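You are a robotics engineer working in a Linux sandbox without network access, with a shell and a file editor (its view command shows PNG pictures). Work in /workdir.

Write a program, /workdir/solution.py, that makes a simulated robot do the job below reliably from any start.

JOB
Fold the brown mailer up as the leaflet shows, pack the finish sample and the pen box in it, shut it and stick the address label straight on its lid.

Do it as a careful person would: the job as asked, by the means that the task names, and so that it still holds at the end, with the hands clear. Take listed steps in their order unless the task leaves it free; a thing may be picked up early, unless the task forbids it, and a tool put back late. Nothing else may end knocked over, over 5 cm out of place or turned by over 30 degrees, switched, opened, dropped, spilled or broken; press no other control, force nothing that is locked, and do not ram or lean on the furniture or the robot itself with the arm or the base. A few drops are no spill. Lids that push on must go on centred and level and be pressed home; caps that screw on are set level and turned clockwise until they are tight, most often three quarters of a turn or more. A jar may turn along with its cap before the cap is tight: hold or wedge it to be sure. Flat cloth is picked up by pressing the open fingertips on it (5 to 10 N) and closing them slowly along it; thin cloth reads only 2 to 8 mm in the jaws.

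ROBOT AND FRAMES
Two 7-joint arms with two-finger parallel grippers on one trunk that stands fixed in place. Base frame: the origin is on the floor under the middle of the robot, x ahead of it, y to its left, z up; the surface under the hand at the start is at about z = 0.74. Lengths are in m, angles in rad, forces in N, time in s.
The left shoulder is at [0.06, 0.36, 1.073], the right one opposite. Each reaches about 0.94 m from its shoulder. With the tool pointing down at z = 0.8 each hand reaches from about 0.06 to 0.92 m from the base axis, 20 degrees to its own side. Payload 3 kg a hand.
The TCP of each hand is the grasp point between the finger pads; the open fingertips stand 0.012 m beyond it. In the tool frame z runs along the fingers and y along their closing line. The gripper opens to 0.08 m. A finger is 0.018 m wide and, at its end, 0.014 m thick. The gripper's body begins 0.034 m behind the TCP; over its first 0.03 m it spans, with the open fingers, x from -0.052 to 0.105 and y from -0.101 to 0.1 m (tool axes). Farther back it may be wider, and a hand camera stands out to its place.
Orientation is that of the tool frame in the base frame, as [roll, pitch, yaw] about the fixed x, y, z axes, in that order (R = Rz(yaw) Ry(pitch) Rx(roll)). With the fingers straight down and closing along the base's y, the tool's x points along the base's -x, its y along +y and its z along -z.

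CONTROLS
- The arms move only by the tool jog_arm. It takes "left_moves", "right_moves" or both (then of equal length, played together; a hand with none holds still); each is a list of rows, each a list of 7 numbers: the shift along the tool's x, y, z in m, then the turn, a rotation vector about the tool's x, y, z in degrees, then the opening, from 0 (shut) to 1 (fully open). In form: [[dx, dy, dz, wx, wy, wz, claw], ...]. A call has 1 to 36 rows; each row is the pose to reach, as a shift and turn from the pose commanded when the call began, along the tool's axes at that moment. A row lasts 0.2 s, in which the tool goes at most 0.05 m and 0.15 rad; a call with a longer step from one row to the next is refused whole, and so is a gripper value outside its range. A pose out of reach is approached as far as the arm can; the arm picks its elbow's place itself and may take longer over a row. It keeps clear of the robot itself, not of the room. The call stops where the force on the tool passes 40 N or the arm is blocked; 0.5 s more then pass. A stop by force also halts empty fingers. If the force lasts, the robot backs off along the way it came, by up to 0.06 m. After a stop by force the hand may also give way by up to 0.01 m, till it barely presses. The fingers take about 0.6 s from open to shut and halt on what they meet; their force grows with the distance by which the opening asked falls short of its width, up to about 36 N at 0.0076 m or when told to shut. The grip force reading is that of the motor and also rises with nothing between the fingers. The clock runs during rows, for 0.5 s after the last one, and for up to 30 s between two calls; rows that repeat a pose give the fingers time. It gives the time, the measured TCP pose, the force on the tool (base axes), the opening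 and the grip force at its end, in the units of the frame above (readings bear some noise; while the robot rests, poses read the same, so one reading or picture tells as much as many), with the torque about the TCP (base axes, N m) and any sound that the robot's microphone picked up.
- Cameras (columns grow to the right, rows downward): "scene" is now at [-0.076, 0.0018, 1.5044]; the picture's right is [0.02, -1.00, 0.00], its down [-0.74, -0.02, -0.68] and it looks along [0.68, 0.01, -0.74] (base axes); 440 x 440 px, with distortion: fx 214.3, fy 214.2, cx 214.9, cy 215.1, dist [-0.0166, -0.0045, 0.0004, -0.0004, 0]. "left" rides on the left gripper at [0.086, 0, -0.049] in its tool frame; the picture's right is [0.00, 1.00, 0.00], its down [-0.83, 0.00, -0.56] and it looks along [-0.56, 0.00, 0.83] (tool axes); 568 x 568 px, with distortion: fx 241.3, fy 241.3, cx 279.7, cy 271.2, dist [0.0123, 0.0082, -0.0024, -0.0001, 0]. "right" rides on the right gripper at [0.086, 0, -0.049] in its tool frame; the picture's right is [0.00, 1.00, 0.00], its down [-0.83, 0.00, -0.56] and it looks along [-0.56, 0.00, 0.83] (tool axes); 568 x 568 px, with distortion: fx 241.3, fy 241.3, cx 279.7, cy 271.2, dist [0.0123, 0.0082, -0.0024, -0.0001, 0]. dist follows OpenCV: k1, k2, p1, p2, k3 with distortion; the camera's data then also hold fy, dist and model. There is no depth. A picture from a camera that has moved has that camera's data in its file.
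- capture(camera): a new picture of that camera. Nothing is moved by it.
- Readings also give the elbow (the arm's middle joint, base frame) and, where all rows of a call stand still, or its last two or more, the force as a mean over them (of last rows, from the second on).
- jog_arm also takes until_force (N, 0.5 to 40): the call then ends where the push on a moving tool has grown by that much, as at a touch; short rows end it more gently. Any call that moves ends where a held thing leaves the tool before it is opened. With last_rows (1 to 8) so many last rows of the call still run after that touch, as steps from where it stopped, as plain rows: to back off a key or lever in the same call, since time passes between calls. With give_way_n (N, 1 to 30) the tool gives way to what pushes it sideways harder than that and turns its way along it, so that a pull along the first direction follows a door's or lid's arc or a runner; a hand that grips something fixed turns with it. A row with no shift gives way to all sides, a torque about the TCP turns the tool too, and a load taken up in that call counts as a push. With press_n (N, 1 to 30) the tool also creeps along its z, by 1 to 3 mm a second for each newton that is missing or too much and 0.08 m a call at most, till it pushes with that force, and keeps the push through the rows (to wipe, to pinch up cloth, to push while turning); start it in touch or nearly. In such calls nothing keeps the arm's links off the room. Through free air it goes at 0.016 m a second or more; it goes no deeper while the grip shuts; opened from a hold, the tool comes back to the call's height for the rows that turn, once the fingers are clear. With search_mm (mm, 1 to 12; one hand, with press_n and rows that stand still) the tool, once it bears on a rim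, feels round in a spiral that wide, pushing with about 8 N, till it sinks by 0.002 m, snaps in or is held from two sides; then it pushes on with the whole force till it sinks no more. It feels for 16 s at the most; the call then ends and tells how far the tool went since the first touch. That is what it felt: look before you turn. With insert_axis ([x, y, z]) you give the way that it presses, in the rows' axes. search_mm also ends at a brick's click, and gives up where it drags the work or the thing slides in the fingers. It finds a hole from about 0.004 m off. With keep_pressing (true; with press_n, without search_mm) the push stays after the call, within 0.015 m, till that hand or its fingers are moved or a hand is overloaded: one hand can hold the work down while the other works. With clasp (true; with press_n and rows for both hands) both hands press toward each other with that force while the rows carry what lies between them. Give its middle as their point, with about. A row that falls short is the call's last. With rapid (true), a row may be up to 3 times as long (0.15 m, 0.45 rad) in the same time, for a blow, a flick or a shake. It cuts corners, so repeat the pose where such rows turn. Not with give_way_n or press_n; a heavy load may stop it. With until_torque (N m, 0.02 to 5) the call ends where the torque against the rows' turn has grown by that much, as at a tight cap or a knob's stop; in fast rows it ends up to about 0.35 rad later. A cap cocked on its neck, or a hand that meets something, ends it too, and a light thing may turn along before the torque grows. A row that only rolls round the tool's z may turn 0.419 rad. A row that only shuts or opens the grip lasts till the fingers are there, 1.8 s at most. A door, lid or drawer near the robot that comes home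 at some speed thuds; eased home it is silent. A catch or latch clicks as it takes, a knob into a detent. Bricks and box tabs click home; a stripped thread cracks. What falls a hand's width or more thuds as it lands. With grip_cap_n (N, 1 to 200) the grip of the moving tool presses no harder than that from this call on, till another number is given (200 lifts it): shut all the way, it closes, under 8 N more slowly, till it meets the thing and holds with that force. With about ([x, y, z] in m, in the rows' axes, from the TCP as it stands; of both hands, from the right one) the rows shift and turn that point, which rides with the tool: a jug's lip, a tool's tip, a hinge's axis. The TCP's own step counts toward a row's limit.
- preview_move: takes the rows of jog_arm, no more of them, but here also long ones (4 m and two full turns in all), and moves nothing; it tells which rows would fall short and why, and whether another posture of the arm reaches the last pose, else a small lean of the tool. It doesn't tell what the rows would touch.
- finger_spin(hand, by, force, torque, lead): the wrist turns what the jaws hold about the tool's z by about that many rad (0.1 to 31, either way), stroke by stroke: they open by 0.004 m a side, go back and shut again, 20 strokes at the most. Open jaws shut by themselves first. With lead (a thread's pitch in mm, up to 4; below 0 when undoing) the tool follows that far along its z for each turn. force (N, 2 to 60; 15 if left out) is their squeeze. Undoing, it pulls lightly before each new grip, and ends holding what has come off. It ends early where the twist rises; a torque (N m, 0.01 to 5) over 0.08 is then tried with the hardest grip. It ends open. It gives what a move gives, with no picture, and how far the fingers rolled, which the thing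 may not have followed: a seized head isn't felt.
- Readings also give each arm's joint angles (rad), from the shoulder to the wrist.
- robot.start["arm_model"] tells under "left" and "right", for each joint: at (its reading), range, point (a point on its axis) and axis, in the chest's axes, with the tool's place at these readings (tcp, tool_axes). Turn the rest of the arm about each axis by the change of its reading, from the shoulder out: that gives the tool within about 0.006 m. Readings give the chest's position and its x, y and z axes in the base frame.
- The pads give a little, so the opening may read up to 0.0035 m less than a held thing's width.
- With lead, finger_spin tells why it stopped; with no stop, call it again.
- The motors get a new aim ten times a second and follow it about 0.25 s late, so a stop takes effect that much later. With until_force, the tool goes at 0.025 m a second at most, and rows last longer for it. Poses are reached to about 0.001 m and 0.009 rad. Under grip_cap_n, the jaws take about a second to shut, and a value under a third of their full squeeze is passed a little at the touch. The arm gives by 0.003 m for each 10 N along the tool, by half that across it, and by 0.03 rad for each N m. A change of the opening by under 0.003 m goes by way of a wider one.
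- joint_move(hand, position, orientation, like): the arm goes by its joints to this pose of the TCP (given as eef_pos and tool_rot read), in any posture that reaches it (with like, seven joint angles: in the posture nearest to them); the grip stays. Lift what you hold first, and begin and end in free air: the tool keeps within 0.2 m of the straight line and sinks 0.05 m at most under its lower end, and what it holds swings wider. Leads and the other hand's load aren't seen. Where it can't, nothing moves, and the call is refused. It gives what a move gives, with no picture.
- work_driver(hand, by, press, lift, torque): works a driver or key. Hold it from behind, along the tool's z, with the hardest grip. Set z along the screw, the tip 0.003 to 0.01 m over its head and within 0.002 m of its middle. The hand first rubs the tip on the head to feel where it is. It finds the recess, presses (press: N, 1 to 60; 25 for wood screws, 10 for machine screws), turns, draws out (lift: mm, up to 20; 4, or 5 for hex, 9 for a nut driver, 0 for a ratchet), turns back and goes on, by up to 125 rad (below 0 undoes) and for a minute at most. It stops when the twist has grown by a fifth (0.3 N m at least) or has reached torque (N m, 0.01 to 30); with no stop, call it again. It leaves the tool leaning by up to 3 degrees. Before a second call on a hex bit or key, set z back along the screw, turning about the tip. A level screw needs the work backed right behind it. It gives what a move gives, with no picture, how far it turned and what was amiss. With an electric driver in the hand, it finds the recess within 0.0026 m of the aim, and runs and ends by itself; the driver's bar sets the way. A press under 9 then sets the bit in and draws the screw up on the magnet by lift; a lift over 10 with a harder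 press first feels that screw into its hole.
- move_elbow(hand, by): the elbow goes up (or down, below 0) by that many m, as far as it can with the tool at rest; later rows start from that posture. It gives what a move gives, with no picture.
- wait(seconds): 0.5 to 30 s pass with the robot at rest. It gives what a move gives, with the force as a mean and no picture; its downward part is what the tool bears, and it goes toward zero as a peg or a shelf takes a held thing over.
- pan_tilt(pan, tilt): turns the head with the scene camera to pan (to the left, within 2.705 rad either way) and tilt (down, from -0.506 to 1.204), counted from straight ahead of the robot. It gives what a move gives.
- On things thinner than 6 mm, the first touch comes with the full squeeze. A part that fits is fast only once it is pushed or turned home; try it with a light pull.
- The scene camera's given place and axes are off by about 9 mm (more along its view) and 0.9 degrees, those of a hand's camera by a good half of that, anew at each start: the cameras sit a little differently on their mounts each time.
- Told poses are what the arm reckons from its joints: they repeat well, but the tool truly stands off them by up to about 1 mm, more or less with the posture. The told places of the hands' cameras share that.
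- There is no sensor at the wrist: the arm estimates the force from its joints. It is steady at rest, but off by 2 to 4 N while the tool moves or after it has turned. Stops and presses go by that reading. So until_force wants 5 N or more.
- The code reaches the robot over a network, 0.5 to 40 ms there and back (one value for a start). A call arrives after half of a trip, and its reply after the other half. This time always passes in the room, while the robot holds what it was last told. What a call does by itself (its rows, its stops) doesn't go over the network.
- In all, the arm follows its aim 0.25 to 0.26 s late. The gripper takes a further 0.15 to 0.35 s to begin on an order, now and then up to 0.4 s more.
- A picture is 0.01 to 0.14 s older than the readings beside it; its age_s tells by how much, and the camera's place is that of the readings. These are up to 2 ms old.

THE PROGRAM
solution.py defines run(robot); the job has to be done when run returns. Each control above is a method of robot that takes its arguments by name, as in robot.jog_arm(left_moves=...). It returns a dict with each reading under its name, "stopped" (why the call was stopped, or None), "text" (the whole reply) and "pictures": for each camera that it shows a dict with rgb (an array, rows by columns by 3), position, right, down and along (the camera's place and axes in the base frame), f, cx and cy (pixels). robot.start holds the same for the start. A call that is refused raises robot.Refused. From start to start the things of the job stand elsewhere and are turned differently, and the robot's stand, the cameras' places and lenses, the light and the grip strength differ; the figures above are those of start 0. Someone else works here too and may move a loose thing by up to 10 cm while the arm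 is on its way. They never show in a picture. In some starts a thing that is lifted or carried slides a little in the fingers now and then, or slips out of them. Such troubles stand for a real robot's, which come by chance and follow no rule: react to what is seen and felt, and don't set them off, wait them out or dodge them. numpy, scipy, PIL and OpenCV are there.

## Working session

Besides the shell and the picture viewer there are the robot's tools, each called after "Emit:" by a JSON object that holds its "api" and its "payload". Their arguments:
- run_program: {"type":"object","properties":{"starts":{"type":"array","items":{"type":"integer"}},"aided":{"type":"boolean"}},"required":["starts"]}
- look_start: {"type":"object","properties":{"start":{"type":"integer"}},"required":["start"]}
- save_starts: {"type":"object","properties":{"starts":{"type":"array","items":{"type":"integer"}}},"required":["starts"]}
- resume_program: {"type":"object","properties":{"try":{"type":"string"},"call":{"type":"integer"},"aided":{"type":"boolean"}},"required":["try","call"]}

Start 0 reads:
time: 0.0
left_eef_pos: [0.5978, 0.3507, 1.085]
left_tool_rot: [-3.142, 0.0, -3.141]
left_ft_force: [0.0, 0.0, 0.0]
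left_wrist_torque: [0.0, 0.0, 0.0]
left_finger_gap: 0.08
left_finger_force: 0.1
left_joint angles: [0.021, -0.038, -0.003, 2.079, 0.0, 1.101, 0.017]
left_elbow: [0.1301, 0.359, 1.3922]
right_eef_pos: [0.5444, -0.1817, 1.0045]
right_tool_rot: [3.142, 0.0, -3.14]
right_ft_force: [0.0, 0.0, 0.0]
right_wrist_torque: [0.0, 0.0, 0.0]
right_finger_gap: 0.08
right_finger_force: 0.1
right_joint angles: [0.278, -0.012, 0.075, 2.267, 0.002, 0.888, 0.351]
right_elbow: [0.1342, -0.333, 1.39]
chest position: [0.0001, -0.0, 1.0732]
chest axes: [[1.0, 0.0004, 0.0], [-0.0004, 1.0, 0.0], [0.0, 0.0, 1.0]]
head pan, tilt: [0.021, 0.827]
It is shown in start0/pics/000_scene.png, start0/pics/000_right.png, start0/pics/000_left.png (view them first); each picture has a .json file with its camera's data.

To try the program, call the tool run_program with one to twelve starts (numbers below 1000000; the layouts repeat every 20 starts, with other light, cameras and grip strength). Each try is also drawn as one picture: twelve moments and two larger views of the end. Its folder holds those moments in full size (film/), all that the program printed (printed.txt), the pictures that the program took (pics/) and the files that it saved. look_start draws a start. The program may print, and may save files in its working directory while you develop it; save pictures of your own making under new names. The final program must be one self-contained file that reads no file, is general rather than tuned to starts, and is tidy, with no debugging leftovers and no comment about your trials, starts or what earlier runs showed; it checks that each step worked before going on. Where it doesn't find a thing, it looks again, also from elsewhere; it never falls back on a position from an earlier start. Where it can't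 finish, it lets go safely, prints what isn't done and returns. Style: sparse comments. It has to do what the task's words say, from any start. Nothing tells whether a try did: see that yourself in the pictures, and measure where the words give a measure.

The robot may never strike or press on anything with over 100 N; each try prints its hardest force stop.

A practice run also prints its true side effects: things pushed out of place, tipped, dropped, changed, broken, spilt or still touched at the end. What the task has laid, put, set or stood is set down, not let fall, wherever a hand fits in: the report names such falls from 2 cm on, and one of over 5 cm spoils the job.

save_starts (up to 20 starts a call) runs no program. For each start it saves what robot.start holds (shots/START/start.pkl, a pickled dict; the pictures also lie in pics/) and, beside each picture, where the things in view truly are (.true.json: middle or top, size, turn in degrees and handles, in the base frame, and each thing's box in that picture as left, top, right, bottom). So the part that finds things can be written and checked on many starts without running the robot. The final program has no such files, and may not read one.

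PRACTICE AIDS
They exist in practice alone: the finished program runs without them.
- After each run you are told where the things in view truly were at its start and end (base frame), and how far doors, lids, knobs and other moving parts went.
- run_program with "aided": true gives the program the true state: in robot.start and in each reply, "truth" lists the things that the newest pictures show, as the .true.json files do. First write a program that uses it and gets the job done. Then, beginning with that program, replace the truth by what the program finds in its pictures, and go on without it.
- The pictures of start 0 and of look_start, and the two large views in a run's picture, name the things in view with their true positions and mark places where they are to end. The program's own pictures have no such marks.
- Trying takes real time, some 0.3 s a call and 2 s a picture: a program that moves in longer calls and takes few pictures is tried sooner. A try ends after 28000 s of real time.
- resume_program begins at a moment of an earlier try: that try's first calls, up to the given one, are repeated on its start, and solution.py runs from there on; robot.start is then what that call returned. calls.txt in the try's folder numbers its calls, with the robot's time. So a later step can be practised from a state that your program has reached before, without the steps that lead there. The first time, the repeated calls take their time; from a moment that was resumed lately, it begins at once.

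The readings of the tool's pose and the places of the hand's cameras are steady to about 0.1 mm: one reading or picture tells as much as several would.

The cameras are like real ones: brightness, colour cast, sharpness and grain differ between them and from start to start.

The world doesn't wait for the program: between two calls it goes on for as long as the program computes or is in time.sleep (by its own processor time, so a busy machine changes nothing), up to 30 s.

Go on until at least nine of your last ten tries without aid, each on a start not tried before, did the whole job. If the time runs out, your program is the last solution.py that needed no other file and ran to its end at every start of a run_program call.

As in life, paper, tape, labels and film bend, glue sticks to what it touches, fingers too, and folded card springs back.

```bash
cd /workdir; ls -laR . | head -50; cat start0/pics/*.json; nproc; free -g; python3 -V
```

```text
.:
total 16
drwxr-xr-x  4 agent agent 4096 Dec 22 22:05 .
drwxr-xr-x 22 root  root  4096 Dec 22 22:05 ..
drwxr-xr-x  2 agent agent 4096 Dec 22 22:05 pics
drwxr-xr-x  3 agent agent 4096 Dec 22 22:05 start0

./pics:
total 8
drwxr-xr-x 2 agent agent 4096 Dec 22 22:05 .
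drwxr-xr-x 4 agent agent 4096 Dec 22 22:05 ..

./start0:
total 12
drwxr-xr-x 3 agent agent 4096 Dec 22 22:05 .
drwxr-xr-x 4 agent agent 4096 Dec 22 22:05 ..
drwxr-xr-x 2 agent agent 4096 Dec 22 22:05 pics

./start0/pics:
total 1096
drwxr-xr-x 2 agent agent   4096 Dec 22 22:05 .
drwxr-xr-x 3 agent agent   4096 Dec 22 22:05 ..
-rw-r--r-- 1 agent agent    274 Jan  1  1970 000_left.json
-rw-r--r-- 1 agent agent 402553 Jan  1  1970 000_left.png
-rw-r--r-- 1 agent agent    272 Jan  1  1970 000_right.json
-rw-r--r-- 1 agent agent 418247 Jan  1  1970 000_right.png
-rw-r--r-- 1 agent agent    277 Jan  1  1970 000_scene.json
-rw-r--r-- 1 agent agent 270380 Jan  1  1970 000_scene.png
{"position": [0.5126, 0.3518, 1.1347], "right": [-0.0009, 1.0, 0.0004], "down": [0.8265, 0.0005, 0.5629], "along": [0.5629, 0.0008, -0.8265], "f": 241.3, "cx": 279.7, "cy": 271.2, "fy": 241.3, "dist": [0.0123, 0.0082, -0.0024, -0.0001, 0], "model": "radial", "age_s": 0.043}{"position": [0.4585, -0.181, 1.0533], "right": [-0.0021, 1.0, -0.0005], "down": [0.827, 0.002, 0.5622], "along": [0.5622, 0.0008, -0.827], "f": 241.3, "cx": 279.7, "cy": 271.2, "fy": 241.3, "dist": [0.0123, 0.0082, -0.0024, -0.0001, 0], "model": "radial", "age_s": 0.049}{"position": [-0.076, 0.0018, 1.5044], "right": [0.0211, -0.9998, 0.0], "down": [-0.7356, -0.0155, -0.6772], "along": [0.6771, 0.0143, -0.7358], "f": 214.3, "cx": 214.9, "cy": 215.1, "fy": 214.2, "dist": [-0.0166, -0.0045, 0.0004, -0.0004, 0], "model": "radial", "age_s": 0.03}2
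               total        used        free      shared  buff/cache   available
Mem:               3           0           3           0           0           3
Swap:              0           0           0
Python 3.13.15
```

View /workdir/start0/pics/000_scene.png

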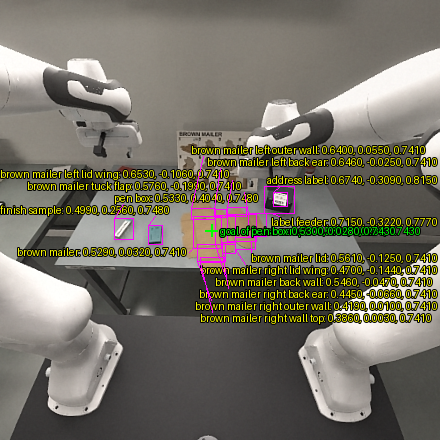

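View /workdir/start0/pics/000_right.png

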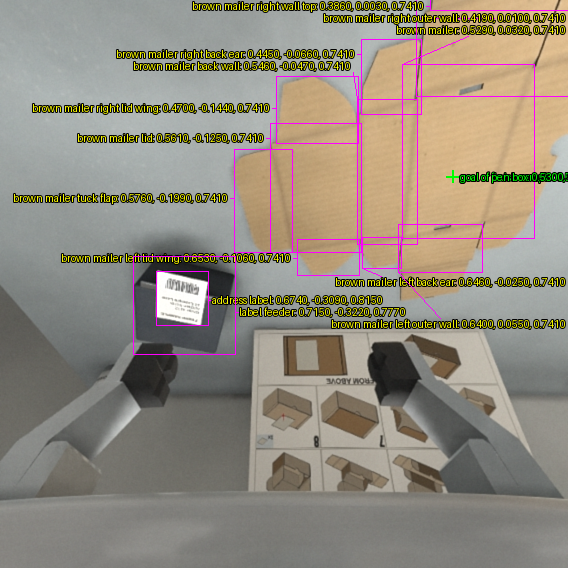

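View /workdir/start0/pics/000_left.png

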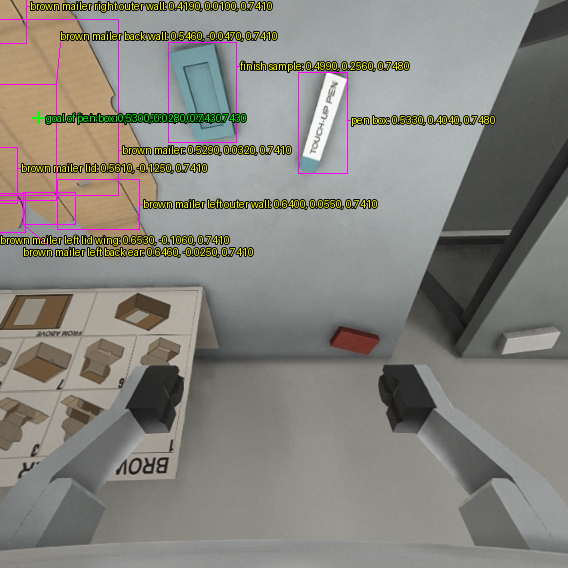

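Emit:
{"api": "save_starts", "payload": {"starts": [0,1,2,3,4,5,6,7,8,9,10,11,12,13,14,15,16,17,18,19]}}

```text
shots/0: start.pkl, pics/000_scene.true.json, pics/000_right.true.json, pics/000_left.true.json
shots/1: start.pkl, pics/000_scene.true.json, pics/000_right.true.json, pics/000_left.true.json
shots/2: start.pkl, pics/000_scene.true.json, pics/000_right.true.json, pics/000_left.true.json
shots/3: start.pkl, pics/000_scene.true.json, pics/000_right.true.json, pics/000_left.true.json
shots/4: start.pkl, pics/000_scene.true.json, pics/000_right.true.json, pics/000_left.true.json
shots/5: start.pkl, pics/000_scene.true.json, pics/000_right.true.json, pics/000_left.true.json
shots/6: start.pkl, pics/000_scene.true.json, pics/000_right.true.json, pics/000_left.true.json
shots/7: start.pkl, pics/000_scene.true.json, pics/000_right.true.json, pics/000_left.true.json
shots/8: start.pkl, pics/000_scene.true.json, pics/000_right.true.json, pics/000_left.true.json
shots/9: start.pkl, pics/000_scene.true.json, pics/000_right.true.json, pics/000_left.true.json
shots/10: start.pkl, pics/000_scene.true.json, pics/000_right.true.json, pics/000_left.true.json
shots/11: start.pkl, pics/000_scene.true.json, pics/000_right.true.json, pics/000_left.true.json
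shots/12: start.pkl, pics/000_scene.true.json, pics/000_right.true.json, pics/000_left.true.json
shots/13: start.pkl, pics/000_scene.true.json, pics/000_right.true.json, pics/000_left.true.json
shots/14: start.pkl, pics/000_scene.true.json, pics/000_right.true.json, pics/000_left.true.json
shots/15: start.pkl, pics/000_scene.true.json, pics/000_right.true.json, pics/000_left.true.json
shots/16: start.pkl, pics/000_scene.true.json, pics/000_right.true.json, pics/000_left.true.json
shots/17: start.pkl, pics/000_scene.true.json, pics/000_right.true.json, pics/000_left.true.json
shots/18: start.pkl, pics/000_scene.true.json, pics/000_right.true.json, pics/000_left.true.json
shots/19: start.pkl, pics/000_scene.true.json, pics/000_right.true.json, pics/000_left.true.json
```

```bash
cd /workdir; ls -R shots/0; cat shots/0/pics/000_scene.true.json; echo; python3 -c "
import pickle
d=pickle.load(open('shots/0/start.pkl','rb'))
for k,v in d.items():
    if k!='pictures': print(k,':',v)
    else:
        for c,p in v.items(): print(c,{a:(b if a!='rgb' else b.shape) for a,b in p.items()})
"; pip list 2>/dev/null
```

```text
shots/0:
pics
start.pkl

shots/0/pics:
000_left.json
000_left.png
000_left.true.json
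000_right.json
000_right.png
000_right.true.json
000_scene.json
000_scene.png
000_scene.true.json
{"time_s": 0.0, "things": [{"name": "brown mailer", "centre": [0.529, 0.032, 0.741], "size": [0.166, 0.103, 0.003], "yaw": -169.0, "tilt": 0, "foot_top_z": [0.74, 0.743], "box": [193, 216, 221, 248]}, {"name": "finish sample", "centre": [0.499, 0.256, 0.748], "size": [0.09, 0.054, 0.017], "yaw": -172.0, "tilt": 0, "foot_top_z": [0.74, 0.757], "box": [148, 225, 162, 244]}, {"name": "brown mailer inside", "top": [0.53, 0.028, 0.743], "size": [0.122, 0.076], "yaw": -169.0}, {"name": "pen box", "centre": [0.533, 0.404, 0.748], "size": [0.11, 0.026, 0.017], "yaw": 164.0, "tilt": 0, "foot_top_z": [0.74, 0.757], "box": [114, 218, 133, 239]}, {"name": "address label", "centre": [0.674, -0.309, 0.815], "size": [0.06, 0.08, 0.0], "yaw": -107.0, "tilt": 0, "foot_top_z": [0.815, 0.816], "box": [273, 192, 287, 206]}, {"name": "brown mailer tuck flap", "centre": [0.576, -0.199, 0.741], "handles": [[0.58, -0.217, 0.741]], "moves": "turns", "axis": [-0.98, -0.2, 0.0], "pivot": [0.571, -0.174, 0.741], "now": -0.0, "shut_open": [90.0, 0.0], "box": [248, 213, 266, 236]}, {"name": "brown mailer lid", "centre": [0.561, -0.125, 0.741], "moves": "turns", "axis": [-0.98, -0.2, 0.0], "pivot": [0.551, -0.076, 0.741], "now": -0.0, "shut_open": [90.0, 0.0], "box": [227, 214, 256, 241]}, {"name": "brown mailer right lid wing", "centre": [0.47, -0.144, 0.741], "handles": [[0.452, -0.158, 0.741]], "moves": "turns", "axis": [-0.2, 0.98, 0.0], "pivot": [0.49, -0.138, 0.741], "now": 0.0, "shut_open": [90.0, 0.0], "box": [235, 237, 255, 249]}, {"name": "brown mailer left lid wing", "centre": [0.653, -0.106, 0.741], "handles": [[0.675, -0.112, 0.741]], "moves": "turns", "axis": [0.2, -0.98, 0.0], "pivot": [0.632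, -0.109, 0.741], "now": 0.0, "shut_open": [90.0, 0.0], "box": [227, 207, 246, 216]}, {"name": "brown mailer back wall", "centre": [0.546, -0.047, 0.741], "moves": "turns", "axis": [-0.98, -0.2, 0.0], "pivot": [0.54, -0.018, 0.741], "now": -0.0, "shut_open": [90.0, 0.0], "box": [215, 215, 235, 244]}, {"name": "brown mailer right back ear", "centre": [0.445, -0.066, 0.741], "handles": [[0.427, -0.066, 0.741]], "moves": "turns", "axis": [-0.2, 0.98, 0.0], "pivot": [0.467, -0.064, 0.741], "now": 0.0, "shut_open": [90.0, 0.0], "box": [222, 242, 235, 253]}, {"name": "label feeder", "centre": [0.715, -0.322, 0.777], "size": [0.12, 0.118, 0.075], "yaw": -107.0, "tilt": 0, "foot_top_z": [0.74, 0.815], "box": [264, 186, 294, 213]}, {"name": "brown mailer left back ear", "centre": [0.646, -0.025, 0.741], "handles": [[0.662, -0.018, 0.741]], "moves": "turns", "axis": [0.2, -0.98, 0.0], "pivot": [0.624, -0.032, 0.741], "now": 0.0, "shut_open": [90.0, 0.0], "box": [214, 209, 226, 217]}, {"name": "brown mailer right outer wall", "centre": [0.419, 0.01, 0.741], "moves": "turns", "axis": [-0.2, 0.98, 0.0], "pivot": [0.448, 0.016, 0.741], "now": -0.0, "shut_open": [90.0, 0.0], "box": [197, 244, 225, 261]}, {"name": "brown mailer right wall top", "centre": [0.386, 0.003, 0.741], "moves": "turns", "axis": [-0.2, 0.98, 0.0], "pivot": [0.39, 0.004, 0.741], "now": -0.0, "shut_open": [90.0, 0.0], "box": [200, 257, 224, 262]}, {"name": "brown mailer left outer wall", "centre": [0.64, 0.055, 0.741], "moves": "turns", "axis": [0.2, -0.98, 0.0], "pivot": [0.611, 0.049, 0.741], "now": -0.0, "shut_open": [90.0, 0.0], "box": [191, 208, 215, 219]}]}
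stopped : None
text : time: 0.0
left_eef_pos: [0.5978, 0.3507, 1.085]
left_tool_rot: [-3.142, 0.0, -3.141]
left_ft_force: [0.0, 0.0, 0.0]
left_wrist_torque: [0.0, 0.0, 0.0]
left_finger_gap: 0.08
left_finger_force: 0.1
left_joint angles: [0.021, -0.038, -0.003, 2.079, 0.0, 1.101, 0.017]
left_elbow: [0.1301, 0.359, 1.3922]
right_eef_pos: [0.5444, -0.1817, 1.0045]
right_tool_rot: [3.142, 0.0, -3.14]
right_ft_force: [0.0, 0.0, 0.0]
right_wrist_torque: [0.0, 0.0, 0.0]
right_finger_gap: 0.08
right_finger_force: 0.1
right_joint angles: [0.278, -0.012, 0.075, 2.267, 0.002, 0.888, 0.351]
right_elbow: [0.1342, -0.333, 1.39]
chest position: [0.0001, -0.0, 1.0732]
chest axes: [[1.0, 0.0004, 0.0], [-0.0004, 1.0, 0.0], [0.0, 0.0, 1.0]]
head pan, tilt: [0.021, 0.827]
time : 0.0
left_eef_pos : [0.5978, 0.3507, 1.085]
left_tool_rot : [-3.142, 0.0, -3.141]
left_ft_force : [0.0, 0.0, 0.0]
left_wrist_torque : [0.0, 0.0, 0.0]
left_finger_gap : 0.08
left_finger_force : 0.1
left_joint angles : [0.021, -0.038, -0.003, 2.079, 0.0, 1.101, 0.017]
left_elbow : [0.1301, 0.359, 1.3922]
right_eef_pos : [0.5444, -0.1817, 1.0045]
right_tool_rot : [3.142, 0.0, -3.14]
right_ft_force : [0.0, 0.0, 0.0]
right_wrist_torque : [0.0, 0.0, 0.0]
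right_finger_gap : 0.08
right_finger_force : 0.1
right_joint angles : [0.278, -0.012, 0.075, 2.267, 0.002, 0.888, 0.351]
right_elbow : [0.1342, -0.333, 1.39]
chest position : [0.0001, -0.0, 1.0732]
chest axes : [[1.0, 0.0004, 0.0], [-0.0004, 1.0, 0.0], [0.0, 0.0, 1.0]]
head pan, tilt : [0.021, 0.827]
scene {'position': array([-0.076 ,  0.0018,  1.5044]), 'right': array([ 0.0211, -0.9998,  0.    ]), 'down': array([-0.7356, -0.0155, -0.6772]), 'along': array([ 0.6771,  0.0143, -0.7358]), 'f': 214.3, 'cx': 214.9, 'cy': 215.1, 'fy': 214.2, 'dist': array([-0.0166, -0.0045,  0.0004, -0.0004,  0.    ]), 'model': 'radial', 'age_s': 0.03, 'rgb': (440, 440, 3)}
right {'position': array([ 0.4585, -0.181 ,  1.0533]), 'right': array([-2.1e-03,  1.0e+00, -5.0e-04]), 'down': array([0.827 , 0.002 , 0.5622]), 'along': array([ 5.622e-01,  8.000e-04, -8.270e-01]), 'f': 241.3, 'cx': 279.7, 'cy': 271.2, 'fy': 241.3, 'dist': array([ 0.0123,  0.0082, -0.0024, -0.0001,  0.    ]), 'model': 'radial', 'age_s': 0.049, 'rgb': (568, 568, 3)}
left {'position': array([0.5126, 0.3518, 1.1347]), 'right': array([-9.e-04,  1.e+00,  4.e-04]), 'down': array([8.265e-01, 5.000e-04, 5.629e-01]), 'along': array([ 5.629e-01,  8.000e-04, -8.265e-01]), 'f': 241.3, 'cx': 279.7, 'cy': 271.2, 'fy': 241.3, 'dist': array([ 0.0123,  0.0082, -0.0024, -0.0001,  0.    ]), 'model': 'radial', 'age_s': 0.043, 'rgb': (568, 568, 3)}
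arm_model : {'left': {'at': [0.02094, -0.0384, -0.00314, 2.07851, -0.00035, 1.10165, 0.01815], 'range': [[-2.86234, 2.86234], [-1.72788, 1.72788], [-2.86234, 2.86234], [0.10472, 3.03687], [-2.86234, 2.86234], [-0.57596, 3.12414], [-3.64774, 2.07694]], 'point': [[0.06, 0.36, 0.0], [0.06, 0.36, 0.0], [0.0479, 0.3603, 0.3158], [0.1303, 0.3588, 0.3189], [0.51, 0.352, 0.2189], [0.51, 0.352, 0.2189], [0.598, 0.3505, 0.1119]], 'axis': [[0.0, 0.0, -1.0], [0.0209, 0.9998, 0.0], [0.0384, -0.0008, -0.9993], [0.0178, 0.9998, -0.0001], [-0.8918, 0.0159, 0.4522], [0.0179, 0.9998, 0.0002], [0.0, -0.0002, 1.0]], 'slides': [False, False, False, False, False, False, False], 'tcp': [0.598, 0.3505, 0.0119], 'tool_axes': [[-1.0, -0.0001, 0.0], [-0.0001, 1.0, 0.0002], [0.0, 0.0002, -1.0]]}, 'right': {'at': [0.27768, -0.01309, 0.0747, 2.26701, 0.00087, 0.88872, 0.35099], 'range': [[-2.86234, 2.86234], [-1.72788, 1.72788], [-2.86234, 2.86234], [0.10472, 3.03687], [-2.86234, 2.86234], [-0.57596, 3.12414], [-3.64774, 2.07694]], 'point': [[0.06, -0.36, 0.0], [0.06, -0.36, 0.0], [0.056, -0.3611, 0.316], [0.1334, -0.3327, 0.317], [0.4619, -0.212, 0.1387], [0.4619, -0.212, 0.1387], [0.5444, -0.1817, 0.0316]], 'axis': [[0.0, 0.0, 1.0], [-0.2742, 0.9617, 0.0], [-0.0126, -0.0036, 0.9999], [-0.3453, 0.9385, -0.001], [0.7281, 0.2672, -0.6312], [-0.3447, 0.9387, -0.0003], [-0.0009, -0.0006, -1.0]], 'slides': [False, False, False, False, False, False, False], 'tcp': [0.5443, -0.1818, -0.0684], 'tool_axes': [[-1.0, -0.001, 0.0009], [-0.001, 1.0, -0.0006], [-0.0009, -0.0006, -1.0]]}}
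```

```bash
cd /workdir; python3 -c "
from PIL import Image
W=Image.new('RGB',(5*400,4*300))
for i in range(20):
    im=Image.open(f'shots/{i}/pics/000_scene.png').crop((60,90,380,330)).resize((400,300),Image.LANCZOS)
    W.paste(im,((i%5)*400,(i//5)*300))
W.save('pics/all_scene.png')
"
```

```text
(no output)
```

View /workdir/pics/all_scene.png

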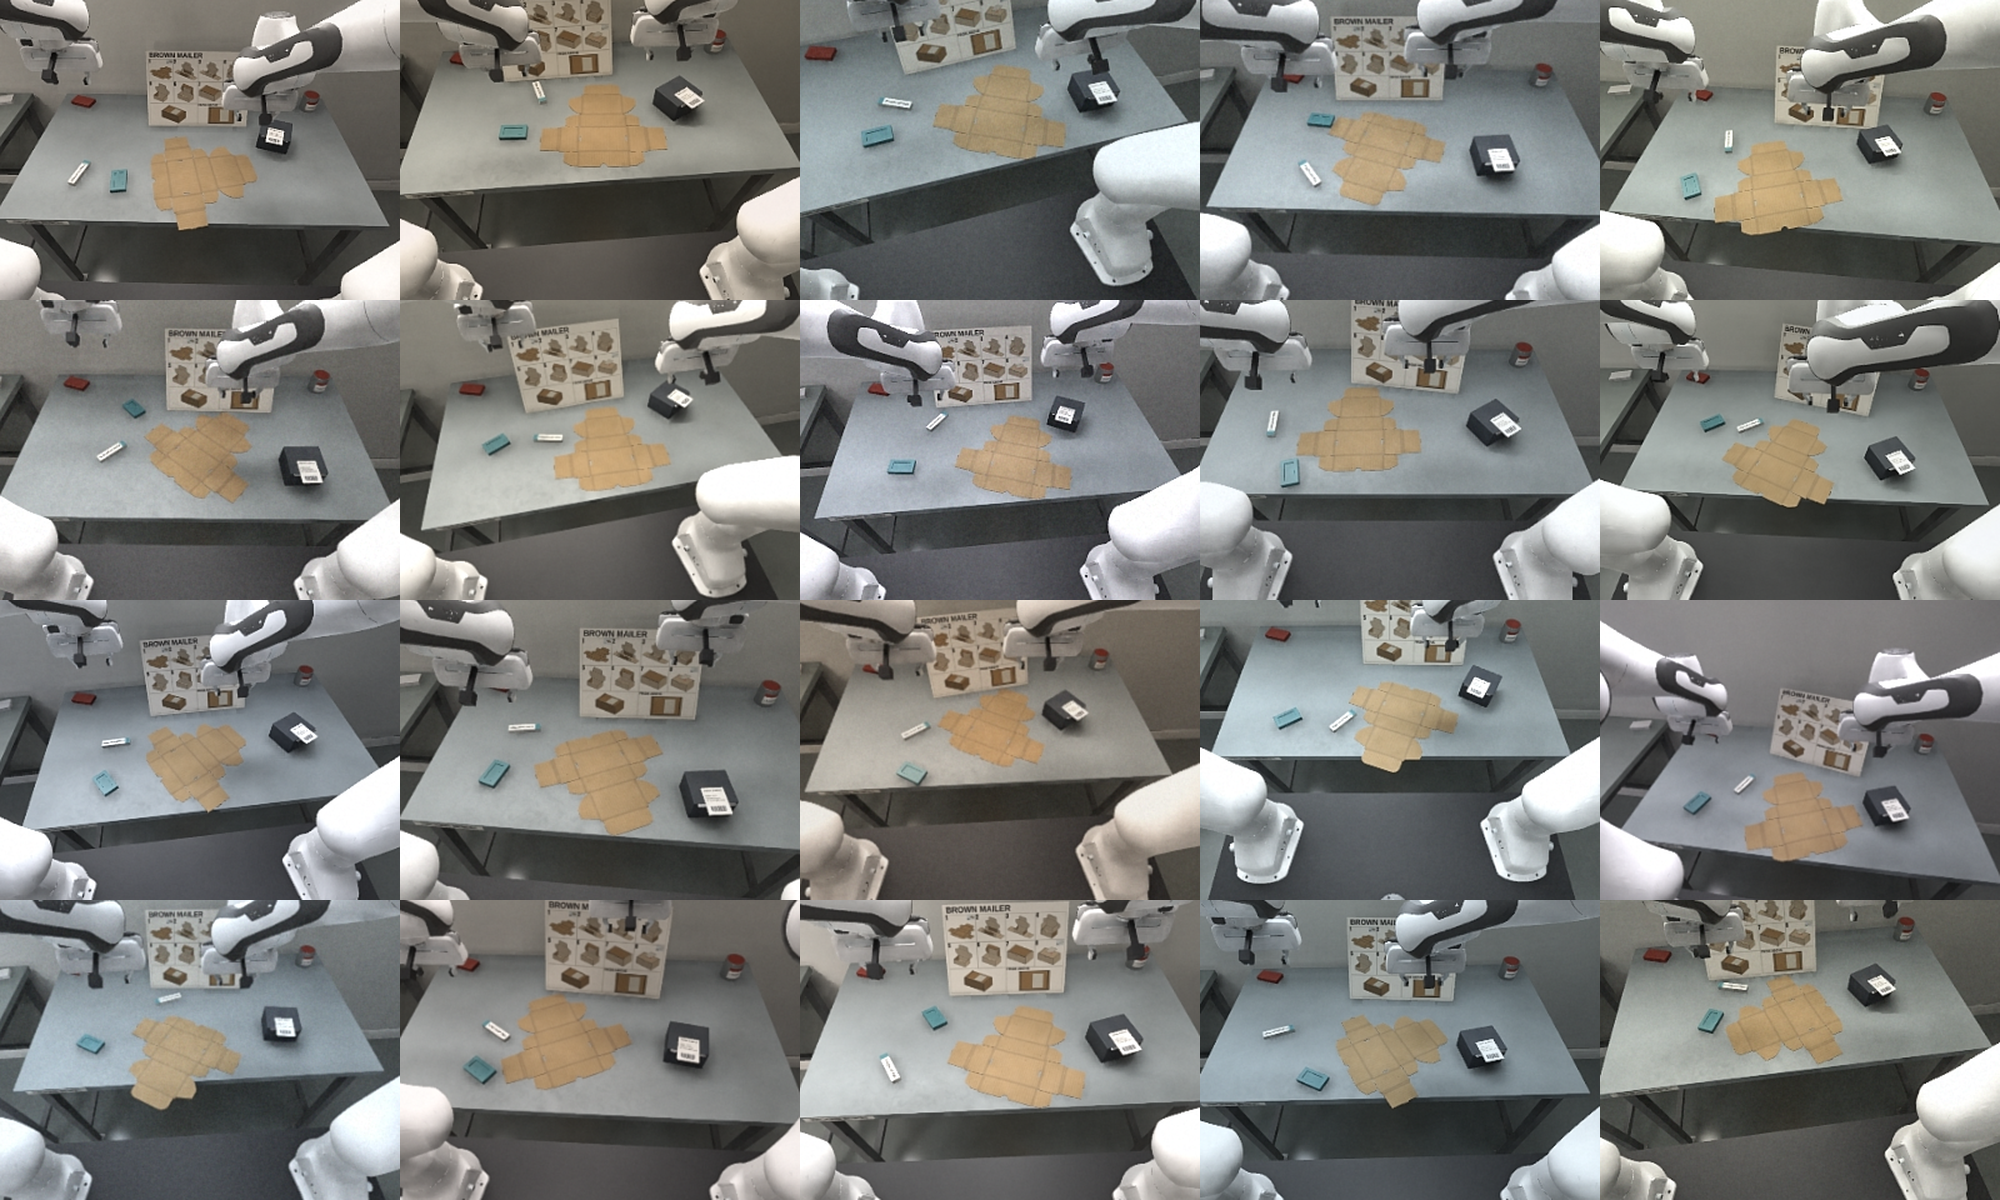

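```bash
cd /workdir; cat > tr.py <<'E'
import json,pickle,numpy as np
def truth(i):
    T={}
    for c in ('scene','left','right'):
        for t in json.load(open(f'shots/{i}/pics/000_{c}.true.json'))['things']:
            T.setdefault(t['name'],t)
    return T
if __name__=='__main__':
    names=set()
    for i in range(20):
        T=truth(i); names|=set(T)
        d=pickle.load(open(f'shots/{i}/start.pkl','rb'))
        print(i,d['chest position'],d['left_eef_pos'],d['right_eef_pos'],d['left_tool_rot'],d['head pan, tilt'])
        for n in ('brown mailer','finish sample','pen box','address label','label feeder'):
            if n in T: print('   ',n,T[n]['centre'],T[n]['size'],T[n]['yaw'])
        for n in T:
            if 'mailer' not in n and n not in ('finish sample','pen box','address label','label feeder'): print('   ',T[n])
    print(names)
E
python3 tr.py; python3 -c "
import pkgutil;print([m.name for m in pkgutil.iter_modules() if 'site-packages' in str(m.module_finder)])"; which gcc g++ cc
```

```text
0 [0.0001, -0.0, 1.0732] [0.5978, 0.3507, 1.085] [0.5444, -0.1817, 1.0045] [-3.142, 0.0, -3.141] [0.021, 0.827]
    brown mailer [0.529, 0.032, 0.741] [0.166, 0.103, 0.003] -169.0
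    finish sample [0.499, 0.256, 0.748] [0.09, 0.054, 0.017] -172.0
    pen box [0.533, 0.404, 0.748] [0.11, 0.026, 0.017] 164.0
    address label [0.674, -0.309, 0.815] [0.06, 0.08, 0.0] -107.0
    label feeder [0.715, -0.322, 0.777] [0.12, 0.118, 0.075] -107.0
1 [0.0, 0.0001, 1.073] [0.5677, 0.1951, 0.9806] [0.5318, -0.2326, 1.0412] [3.141, 0.0, 3.141] [-0.073, 0.969]
    brown mailer [0.505, -0.067, 0.741] [0.166, 0.103, 0.003] -94.0
    finish sample [0.551, 0.23, 0.748] [0.09, 0.054, 0.017] -93.0
    pen box [0.737, 0.15, 0.748] [0.11, 0.026, 0.017] 17.0
    address label [0.598, -0.364, 0.815] [0.06, 0.08, 0.0] -58.0
    label feeder [0.635, -0.341, 0.777] [0.12, 0.118, 0.075] -58.0
2 [-0.0001, 0.0, 1.073] [0.5645, 0.0355, 1.0247] [0.3841, -0.3445, 1.0068] [-3.142, 0.0, -3.14] [-0.269, 1.056]
    brown mailer [0.436, -0.181, 0.741] [0.166, 0.103, 0.003] -116.0
    finish sample [0.485, 0.192, 0.748] [0.09, 0.054, 0.017] -87.0
    pen box [0.6, 0.127, 0.748] [0.11, 0.026, 0.017] -115.0
    address label [0.422, -0.505, 0.815] [0.06, 0.08, 0.0] -90.0
    label feeder [0.465, -0.505, 0.777] [0.12, 0.118, 0.075] -90.0
3 [0.0001, 0.0001, 1.073] [0.4662, 0.2478, 1.0708] [0.5265, -0.1092, 1.0617] [3.14, 0.0, 3.141] [0.023, 0.923]
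    brown mailer [0.578, 0.047, 0.741] [0.166, 0.103, 0.003] 73.0
    finish sample [0.655, 0.292, 0.748] [0.09, 0.054, 0.017] -96.0
    pen box [0.418, 0.286, 0.748] [0.11, 0.026, 0.017] -141.0
    address label [0.437, -0.31, 0.815] [0.06, 0.08, 0.0] -84.0
    label feeder [0.479, -0.305, 0.777] [0.12, 0.118, 0.075] -84.0
4 [-0.0, 0.0001, 1.073] [0.4979, 0.3791, 1.0537] [0.484, -0.0338, 1.0418] [-3.142, 0.0, -3.142] [0.084, 0.864]
    brown mailer [0.389, 0.091, 0.741] [0.166, 0.103, 0.003] -73.0
    finish sample [0.409, 0.392, 0.748] [0.09, 0.054, 0.017] -152.0
    pen box [0.626, 0.314, 0.748] [0.11, 0.026, 0.017] 13.0
    address label [0.594, -0.272, 0.815] [0.06, 0.08, 0.0] -68.0
5 [-0.0001, 0.0, 1.073] [0.6294, 0.3039, 1.0851] [0.5338, -0.1289, 0.9829] [3.141, 0.0, 3.14] [0.007, 0.937]
    brown mailer [0.467, 0.005, 0.741] [0.166, 0.103, 0.003] -131.0
    finish sample [0.711, 0.247, 0.748] [0.09, 0.054, 0.017] -138.0
    pen box [0.493, 0.294, 0.748] [0.11, 0.026, 0.017] 133.0
    address label [0.371, -0.357, 0.815] [0.06, 0.08, 0.0] -89.0
    {'name': 'leaflet', 'centre': [0.8, -0.098, 0.873], 'size': [0.42, 0.193, 0.265], 'yaw': -91.0, 'tilt': 0, 'foot_top_z': [0.74, 1.005], 'box': [192, 112, 279, 180]}
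6 [0.0001, 0.0, 1.0729] [0.6367, 0.1269, 1.0691] [0.4262, -0.3685, 1.043] [-3.141, 0.0, -3.14] [-0.183, 0.997]
    brown mailer [0.382, -0.158, 0.741] [0.166, 0.103, 0.003] -93.0
    finish sample [0.531, 0.253, 0.748] [0.09, 0.054, 0.017] -62.0
    pen box [0.521, 0.059, 0.748] [0.11, 0.026, 0.017] -102.0
    address label [0.568, -0.471, 0.815] [0.06, 0.08, 0.0] -55.0
    label feeder [0.604, -0.446, 0.777] [0.12, 0.118, 0.075] -55.0
    {'name': 'leaflet', 'centre': [0.778, -0.068, 0.873], 'size': [0.42, 0.193, 0.265], 'yaw': -88.0, 'tilt': 0, 'foot_top_z': [0.74, 1.005], 'box': [145, 105, 239, 181]}
7 [0.0001, 0.0001, 1.0732] [0.5377, 0.1429, 0.9978] [0.5702, -0.3117, 1.0359] [-3.141, 0.0, -3.142] [-0.093, 0.935]
    brown mailer [0.432, -0.128, 0.741] [0.166, 0.103, 0.003] -109.0
    finish sample [0.466, 0.269, 0.748] [0.09, 0.054, 0.017] -96.0
    pen box [0.683, 0.149, 0.748] [0.11, 0.026, 0.017] 141.0
    address label [0.609, -0.352, 0.815] [0.06, 0.08, 0.0] -118.0
    label feeder [0.647, -0.373, 0.777] [0.12, 0.118, 0.075] -118.0
8 [-0.0001, -0.0, 1.0729] [0.4301, 0.2924, 1.0292] [0.4785, -0.0794, 1.0329] [3.141, 0.0, 3.141] [-0.014, 1.014]
    brown mailer [0.437, 0.114, 0.741] [0.166, 0.103, 0.003] -88.0
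    finish sample [0.316, 0.323, 0.748] [0.09, 0.054, 0.017] -167.0
    pen box [0.512, 0.422, 0.748] [0.11, 0.026, 0.017] 5.0
    address label [0.455, -0.362, 0.815] [0.06, 0.08, 0.0] -57.0
9 [-0.0001, -0.0, 1.0729] [0.5393, 0.3789, 1.0313] [0.4055, -0.0633, 1.0664] [3.142, 0.0, -3.142] [0.031, 0.939]
    brown mailer [0.397, 0.09, 0.741] [0.166, 0.103, 0.003] -114.0
    finish sample [0.615, 0.373, 0.748] [0.09, 0.054, 0.017] -55.0
    pen box [0.607, 0.212, 0.748] [0.11, 0.026, 0.017] 121.0
    address label [0.404, -0.33, 0.815] [0.06, 0.08, 0.0] -65.0
10 [-0.0, 0.0, 1.073] [0.6312, 0.2359, 1.0651] [0.5231, -0.1881, 0.9972] [-3.141, 0.0, -3.142] [-0.112, 0.925]
    brown mailer [0.44, -0.015, 0.741] [0.166, 0.103, 0.003] -151.0
    finish sample [0.387, 0.272, 0.748] [0.09, 0.054, 0.017] 35.0
    pen box [0.57, 0.247, 0.748] [0.11, 0.026, 0.017] 92.0
    address label [0.471, -0.465, 0.815] [0.06, 0.08, 0.0] -63.0
    label feeder [0.509, -0.445, 0.777] [0.12, 0.118, 0.075] -63.0
    {'name': 'leaflet', 'centre': [0.808, -0.1, 0.873], 'size': [0.42, 0.193, 0.265], 'yaw': -90.0, 'tilt': 0, 'foot_top_z': [0.74, 1.005], 'box': [171, 118, 256, 183]}
11 [-0.0, -0.0001, 1.0731] [0.466, 0.2826, 1.052] [0.6302, -0.1926, 1.0663] [-3.141, 0.0, -3.142] [0.059, 0.852]
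    brown mailer [0.557, 0.035, 0.741] [0.166, 0.103, 0.003] 114.0
    finish sample [0.468, 0.354, 0.748] [0.09, 0.054, 0.017] -18.0
    pen box [0.67, 0.307, 0.748] [0.11, 0.026, 0.017] 99.0
    address label [0.379, -0.281, 0.815] [0.06, 0.08, 0.0] -82.0
    label feeder [0.422, -0.276, 0.777] [0.12, 0.118, 0.075] -82.0
    {'name': 'leaflet', 'centre': [0.858, -0.082, 0.873], 'size': [0.42, 0.193, 0.265], 'yaw': -87.0, 'tilt': 0, 'foot_top_z': [0.74, 1.005], 'box': [204, 113, 302, 186]}
12 [-0.0001, -0.0, 1.0729] [0.4758, 0.199, 1.059] [0.5021, -0.1749, 1.0515] [-3.142, 0.0, -3.141] [-0.075, 0.997]
    brown mailer [0.501, -0.041, 0.741] [0.166, 0.103, 0.003] -118.0
    finish sample [0.344, 0.233, 0.748] [0.09, 0.054, 0.017] -120.0
    pen box [0.528, 0.238, 0.748] [0.11, 0.026, 0.017] 122.0
    address label [0.547, -0.362, 0.815] [0.06, 0.08, 0.0] -56.0
    label feeder [0.583, -0.338, 0.777] [0.12, 0.118, 0.075] -56.0
13 [-0.0, -0.0, 1.073] [0.5999, 0.2529, 1.0827] [0.5537, -0.1517, 0.9872] [-3.141, 0.0, 3.141] [-0.024, 1.082]
    brown mailer [0.499, -0.042, 0.741] [0.166, 0.103, 0.003] 70.0
    finish sample [0.448, 0.384, 0.748] [0.09, 0.054, 0.017] -58.0
    pen box [0.436, 0.179, 0.748] [0.11, 0.026, 0.017] 136.0
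    address label [0.538, -0.315, 0.815] [0.06, 0.08, 0.0] -120.0
    label feeder [0.576, -0.336, 0.777] [0.12, 0.118, 0.075] -120.0
    {'name': 'leaflet', 'centre': [0.825, -0.091, 0.873], 'size': [0.42, 0.193, 0.265], 'yaw': -91.0, 'tilt': 0, 'foot_top_z': [0.74, 1.005], 'box': [187, 72, 273, 143]}
14 [-0.0, 0.0001, 1.073] [0.5541, 0.399, 0.9927] [0.5133, -0.1368, 1.0431] [3.141, 0.0, -3.142] [0.129, 0.731]
    brown mailer [0.419, 0.04, 0.741] [0.166, 0.103, 0.003] -69.0
    finish sample [0.464, 0.452, 0.748] [0.09, 0.054, 0.017] 156.0
    pen box [0.58, 0.296, 0.748] [0.11, 0.026, 0.017] 154.0
    address label [0.475, -0.264, 0.815] [0.06, 0.08, 0.0] -70.0
    label feeder [0.515, -0.249, 0.777] [0.12, 0.118, 0.075] -70.0
15 [0.0001, -0.0, 1.0731] [0.4824, 0.1854, 1.0593] [0.5222, -0.1579, 1.0047] [-3.14, 0.0, -3.138] [-0.065, 0.939]
    brown mailer [0.503, 0.001, 0.741] [0.166, 0.103, 0.003] 60.0
    finish sample [0.521, 0.348, 0.748] [0.09, 0.054, 0.017] 60.0
    pen box [0.739, 0.063, 0.748] [0.11, 0.026, 0.017] -72.0
    address label [0.499, -0.349, 0.815] [0.06, 0.08, 0.0] -97.0
    label feeder [0.541, -0.354, 0.777] [0.12, 0.118, 0.075] -97.0
16 [-0.0, 0.0, 1.0729] [0.5209, 0.4541, 0.992] [0.6347, -0.0487, 1.0592] [-3.142, 0.0, 3.142] [0.038, 0.942]
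    brown mailer [0.455, 0.114, 0.741] [0.166, 0.103, 0.003] -66.0
    finish sample [0.369, 0.372, 0.748] [0.09, 0.054, 0.017] 56.0
    pen box [0.522, 0.359, 0.748] [0.11, 0.026, 0.017] -124.0
    address label [0.426, -0.245, 0.815] [0.06, 0.08, 0.0] -100.0
    {'name': 'leaflet', 'centre': [0.815, 0.008, 0.873], 'size': [0.42, 0.193, 0.265], 'yaw': -94.0, 'tilt': 0, 'foot_top_z': [0.74, 1.005], 'box': [176, 89, 279, 170]}
17 [0.0, -0.0, 1.0729] [0.4994, 0.2196, 1.0669] [0.5139, -0.2901, 1.077] [-3.141, -0.001, -3.14] [-0.035, 0.935]
    brown mailer [0.432, -0.067, 0.741] [0.166, 0.103, 0.003] -110.0
    finish sample [0.648, 0.194, 0.748] [0.09, 0.054, 0.017] -149.0
    pen box [0.446, 0.314, 0.748] [0.11, 0.026, 0.017] -149.0
    address label [0.458, -0.386, 0.815] [0.06, 0.08, 0.0] -75.0
    label feeder [0.499, -0.375, 0.777] [0.12, 0.118, 0.075] -75.0
18 [-0.0, -0.0002, 1.073] [0.5828, 0.3191, 1.075] [0.5407, -0.0952, 1.0269] [-3.14, 0.002, -3.14] [-0.026, 0.904]
    brown mailer [0.514, 0.048, 0.741] [0.166, 0.103, 0.003] -153.0
    finish sample [0.417, 0.247, 0.748] [0.09, 0.054, 0.017] 64.0
    pen box [0.627, 0.404, 0.748] [0.11, 0.026, 0.017] 110.0
    address label [0.467, -0.316, 0.815] [0.06, 0.08, 0.0] -78.0
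    label feeder [0.509, -0.307, 0.777] [0.12, 0.118, 0.075] -78.0
19 [0.0, -0.0, 1.073] [0.6134, 0.1275, 0.9975] [0.5956, -0.3087, 1.0785] [3.142, 0.0, -3.14] [-0.134, 1.007]
    brown mailer [0.569, -0.123, 0.741] [0.166, 0.103, 0.003] 18.0
    finish sample [0.577, 0.19, 0.748] [0.09, 0.054, 0.017] -26.0
    pen box [0.731, 0.111, 0.748] [0.11, 0.026, 0.017] -107.0
    address label [0.599, -0.408, 0.815] [0.06, 0.08, 0.0] -67.0
    label feeder [0.639, -0.391, 0.777] [0.12, 0.118, 0.075] -67.0
    {'name': 'leaflet', 'centre': [0.881, -0.007, 0.873], 'size': [0.42, 0.193, 0.265], 'yaw': -91.0, 'tilt': 0, 'foot_top_z': [0.74, 1.005], 'box': [144, 77, 233, 155]}
{'brown mailer right front ear', 'brown mailer', 'brown mailer left front ear', 'brown mailer left wall top', 'brown mailer right wall top', 'brown mailer left lid wing', 'brown mailer tuck flap', 'pen box', 'brown mailer inside', 'brown mailer back wall', 'brown mailer left back ear', 'brown mailer front wall', 'brown mailer right outer wall', 'finish sample', 'brown mailer left outer wall', 'brown mailer right back ear', 'brown mailer right lid wing', 'brown mailer lid', 'label feeder', 'leaflet', 'address label', 'brown mailer left inner wall', 'brown mailer right inner wall'}
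['OpenGL', 'PIL', 'absl', 'etils', 'fsspec', 'glfw', 'importlib_resources', 'mujoco', 'numpy', 'scipy', 'typing_extensions', 'zipp']which: no gcc in (/usr/local/sbin:/usr/local/bin:/usr/sbin:/usr/bin:/sbin:/bin)
which: no g++ in (/usr/local/sbin:/usr/local/bin:/usr/sbin:/usr/bin:/sbin:/bin)
which: no cc in (/usr/local/sbin:/usr/local/bin:/usr/sbin:/usr/bin:/sbin:/bin)
```

```bash
cd /workdir; cat > geo.py <<'E'
from tr import *
import collections
A=collections.defaultdict(lambda: collections.defaultdict(list))
for i in range(20):
    T=truth(i); m=T['brown mailer']; c=np.array(m['centre']); y=np.radians(m['yaw'])
    if 'brown mailer tuck flap' in T:
        d=np.array(T['brown mailer tuck flap']['pivot'])-c; y=np.arctan2(d[1],d[0])-np.pi/2
    R=np.array([[np.cos(y),-np.sin(y),0],[np.sin(y),np.cos(y),0],[0,0,1]])
    for n,t in T.items():
        if 'mailer' in n:
            for k in ('centre','pivot','top'):
                if k in t: A[n][k].append(R.T@(np.array(t[k])-c))
            if 'handles' in t:
                for j,h in enumerate(t['handles']): A[n]['h%d'%j].append(R.T@(np.array(h)-c))
            if 'axis' in t: A[n]['axis'].append(R.T@np.array(t['axis'])/1000)
            if 'shut_open' in t: A[n]['so'].append(np.array(t['shut_open']+[t['now']])/1000)
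for n in sorted(A):
    print(n,{k:np.round(np.mean(v,0)*1000,1).tolist() for k,v in A[n].items()})
E
python3 geo.py; python3 -c "
import mujoco,cv2,scipy;print(mujoco.__version__,cv2.__version__,scipy.__version__)"
```

```text
brown mailer {'centre': [0.0, 0.0, 0.0]}
brown mailer back wall {'centre': [0.1, 81.3, 0.0], 'pivot': [0.0, 51.5, 0.0], 'axis': [1.0, 0.0, 0.0], 'so': [90.0, 0.0, 0.0]}
brown mailer front wall {'centre': [-0.1, -80.5, 0.0], 'pivot': [0.3, -51.3, 0.0], 'axis': [-1.0, -0.0, 0.0], 'so': [90.0, 0.0, 0.0]}
brown mailer inside {'top': [0.2, 4.0, 2.0]}
brown mailer left back ear {'centre': [-102.5, 79.6, 0.0], 'pivot': [-79.7, 81.7, 0.0], 'h0': [-119.4, 75.8, 0.0], 'axis': [0.0, 1.0, 0.0], 'so': [90.0, 0.0, 0.0]}
brown mailer left front ear {'centre': [-102.4, -79.5, 0.0], 'pivot': [-79.6, -81.9, 0.0], 'h0': [-119.1, -75.9, 0.0], 'axis': [0.0, 1.0, 0.0], 'so': [90.0, 0.0, 0.0]}
brown mailer left inner wall {'centre': [-177.7, 0.0, 0.0], 'pivot': [-148.9, 0.0, 0.0], 'h0': [-199.1, 0.1, 0.0], 'axis': [-0.0, 1.0, 0.0], 'so': [90.0, 0.0, 0.0]}
brown mailer left lid wing {'centre': [-93.4, 160.8, 0.0], 'pivot': [-71.9, 158.9, 0.0], 'h0': [-113.8, 171.0, 0.0], 'axis': [0.0, 1.0, 0.0], 'so': [90.0, 0.0, 0.0]}
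brown mailer left outer wall {'centre': [-113.0, -0.2, 0.0], 'pivot': [-83.2, -0.2, 0.0], 'axis': [-0.0, 1.0, 0.0], 'so': [90.0, 0.0, 0.0]}
brown mailer left wall top {'centre': [-145.6, -0.1, 0.0], 'pivot': [-142.1, -0.3, 0.0], 'axis': [-0.0, 1.0, 0.0], 'so': [90.0, 0.0, 0.0]}
brown mailer lid {'centre': [0.0, 160.6, 0.0], 'pivot': [-0.0, 110.7, 0.0], 'axis': [1.0, 0.0, 0.0], 'so': [90.0, 0.0, 0.0]}
brown mailer right back ear {'centre': [102.5, 79.6, 0.0], 'pivot': [79.9, 81.8, 0.0], 'h0': [119.7, 75.7, 0.0], 'axis': [0.0, -1.0, 0.0], 'so': [90.0, 0.0, 0.0]}
brown mailer right front ear {'centre': [102.4, -79.5, 0.0], 'pivot': [80.0, -81.6, 0.0], 'h0': [119.4, -75.8, 0.0], 'axis': [-0.0, -1.0, 0.0], 'so': [90.0, 0.0, 0.0]}
brown mailer right inner wall {'centre': [178.1, -0.0, 0.0], 'pivot': [149.3, 0.0, 0.0], 'h0': [199.3, -0.0, 0.0], 'axis': [-0.0, -1.0, 0.0], 'so': [90.0, 0.0, 0.0]}
brown mailer right lid wing {'centre': [93.6, 160.8, 0.0], 'pivot': [72.2, 158.7, 0.0], 'h0': [114.1, 170.7, 0.0], 'axis': [-0.0, -1.0, 0.0], 'so': [90.0, 0.0, 0.0]}
brown mailer right outer wall {'centre': [113.0, -0.0, 0.0], 'pivot': [83.2, -0.1, 0.0], 'axis': [-0.0, -1.0, 0.0], 'so': [90.0, 0.0, 0.0]}
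brown mailer right wall top {'centre': [146.0, -0.1, 0.0], 'pivot': [142.4, 0.1, 0.0], 'axis': [-0.0, -1.0, 0.0], 'so': [90.0, 0.0, 0.0]}
brown mailer tuck flap {'centre': [-0.1, 235.9, 0.0], 'pivot': [0.0, 210.2, 0.0], 'h0': [-0.1, 254.0, 0.0], 'axis': [1.0, 0.0, 0.0], 'so': [90.0, 0.0, 0.0]}
3.10.0 4.12.0 1.16.1
```

```bash
cd /workdir; cat > solution.py <<'E'
import numpy as np
from scipy.spatial.transform import Rotation as Rot
def Rdown(yaw=0,pitch=0):
    return Rot.from_euler('z',yaw,degrees=True)*Rot.from_euler('y',pitch,degrees=True)*Rot.from_matrix(np.diag([-1.,1,-1]))
def run(robot):
    def jm(h,p,R):
        r=robot.joint_move(hand=h,position=list(p),orientation=list(R.as_euler('xyz')))
        print(r['text']); return r
    jm('left',[0.45,0.45,1.05],Rdown())
    for t in robot.start['truth']: print(t)
    jm('right',[0.55,-0.02,1.0],Rdown(0,-30))
    r=robot.capture(camera='right')
    for t in r['truth']: print(t)
    for y in (0.13,0.03,-0.07,-0.15):
      for z in (1.0,0.92,0.85):
        jm('right',[0.69,y,z],Rdown(0,-30))
        r=robot.capture(camera='right')
    jm('right',[0.5,-0.02,1.0],Rdown(0,34))
    r=robot.capture(camera='right')
    r=robot.jog_arm(right_moves=[[0,0,0.01,0,0,0,0]])
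    print(r['text'],r.keys(),r['pictures'].keys())
E
```

```text
(no output)
```

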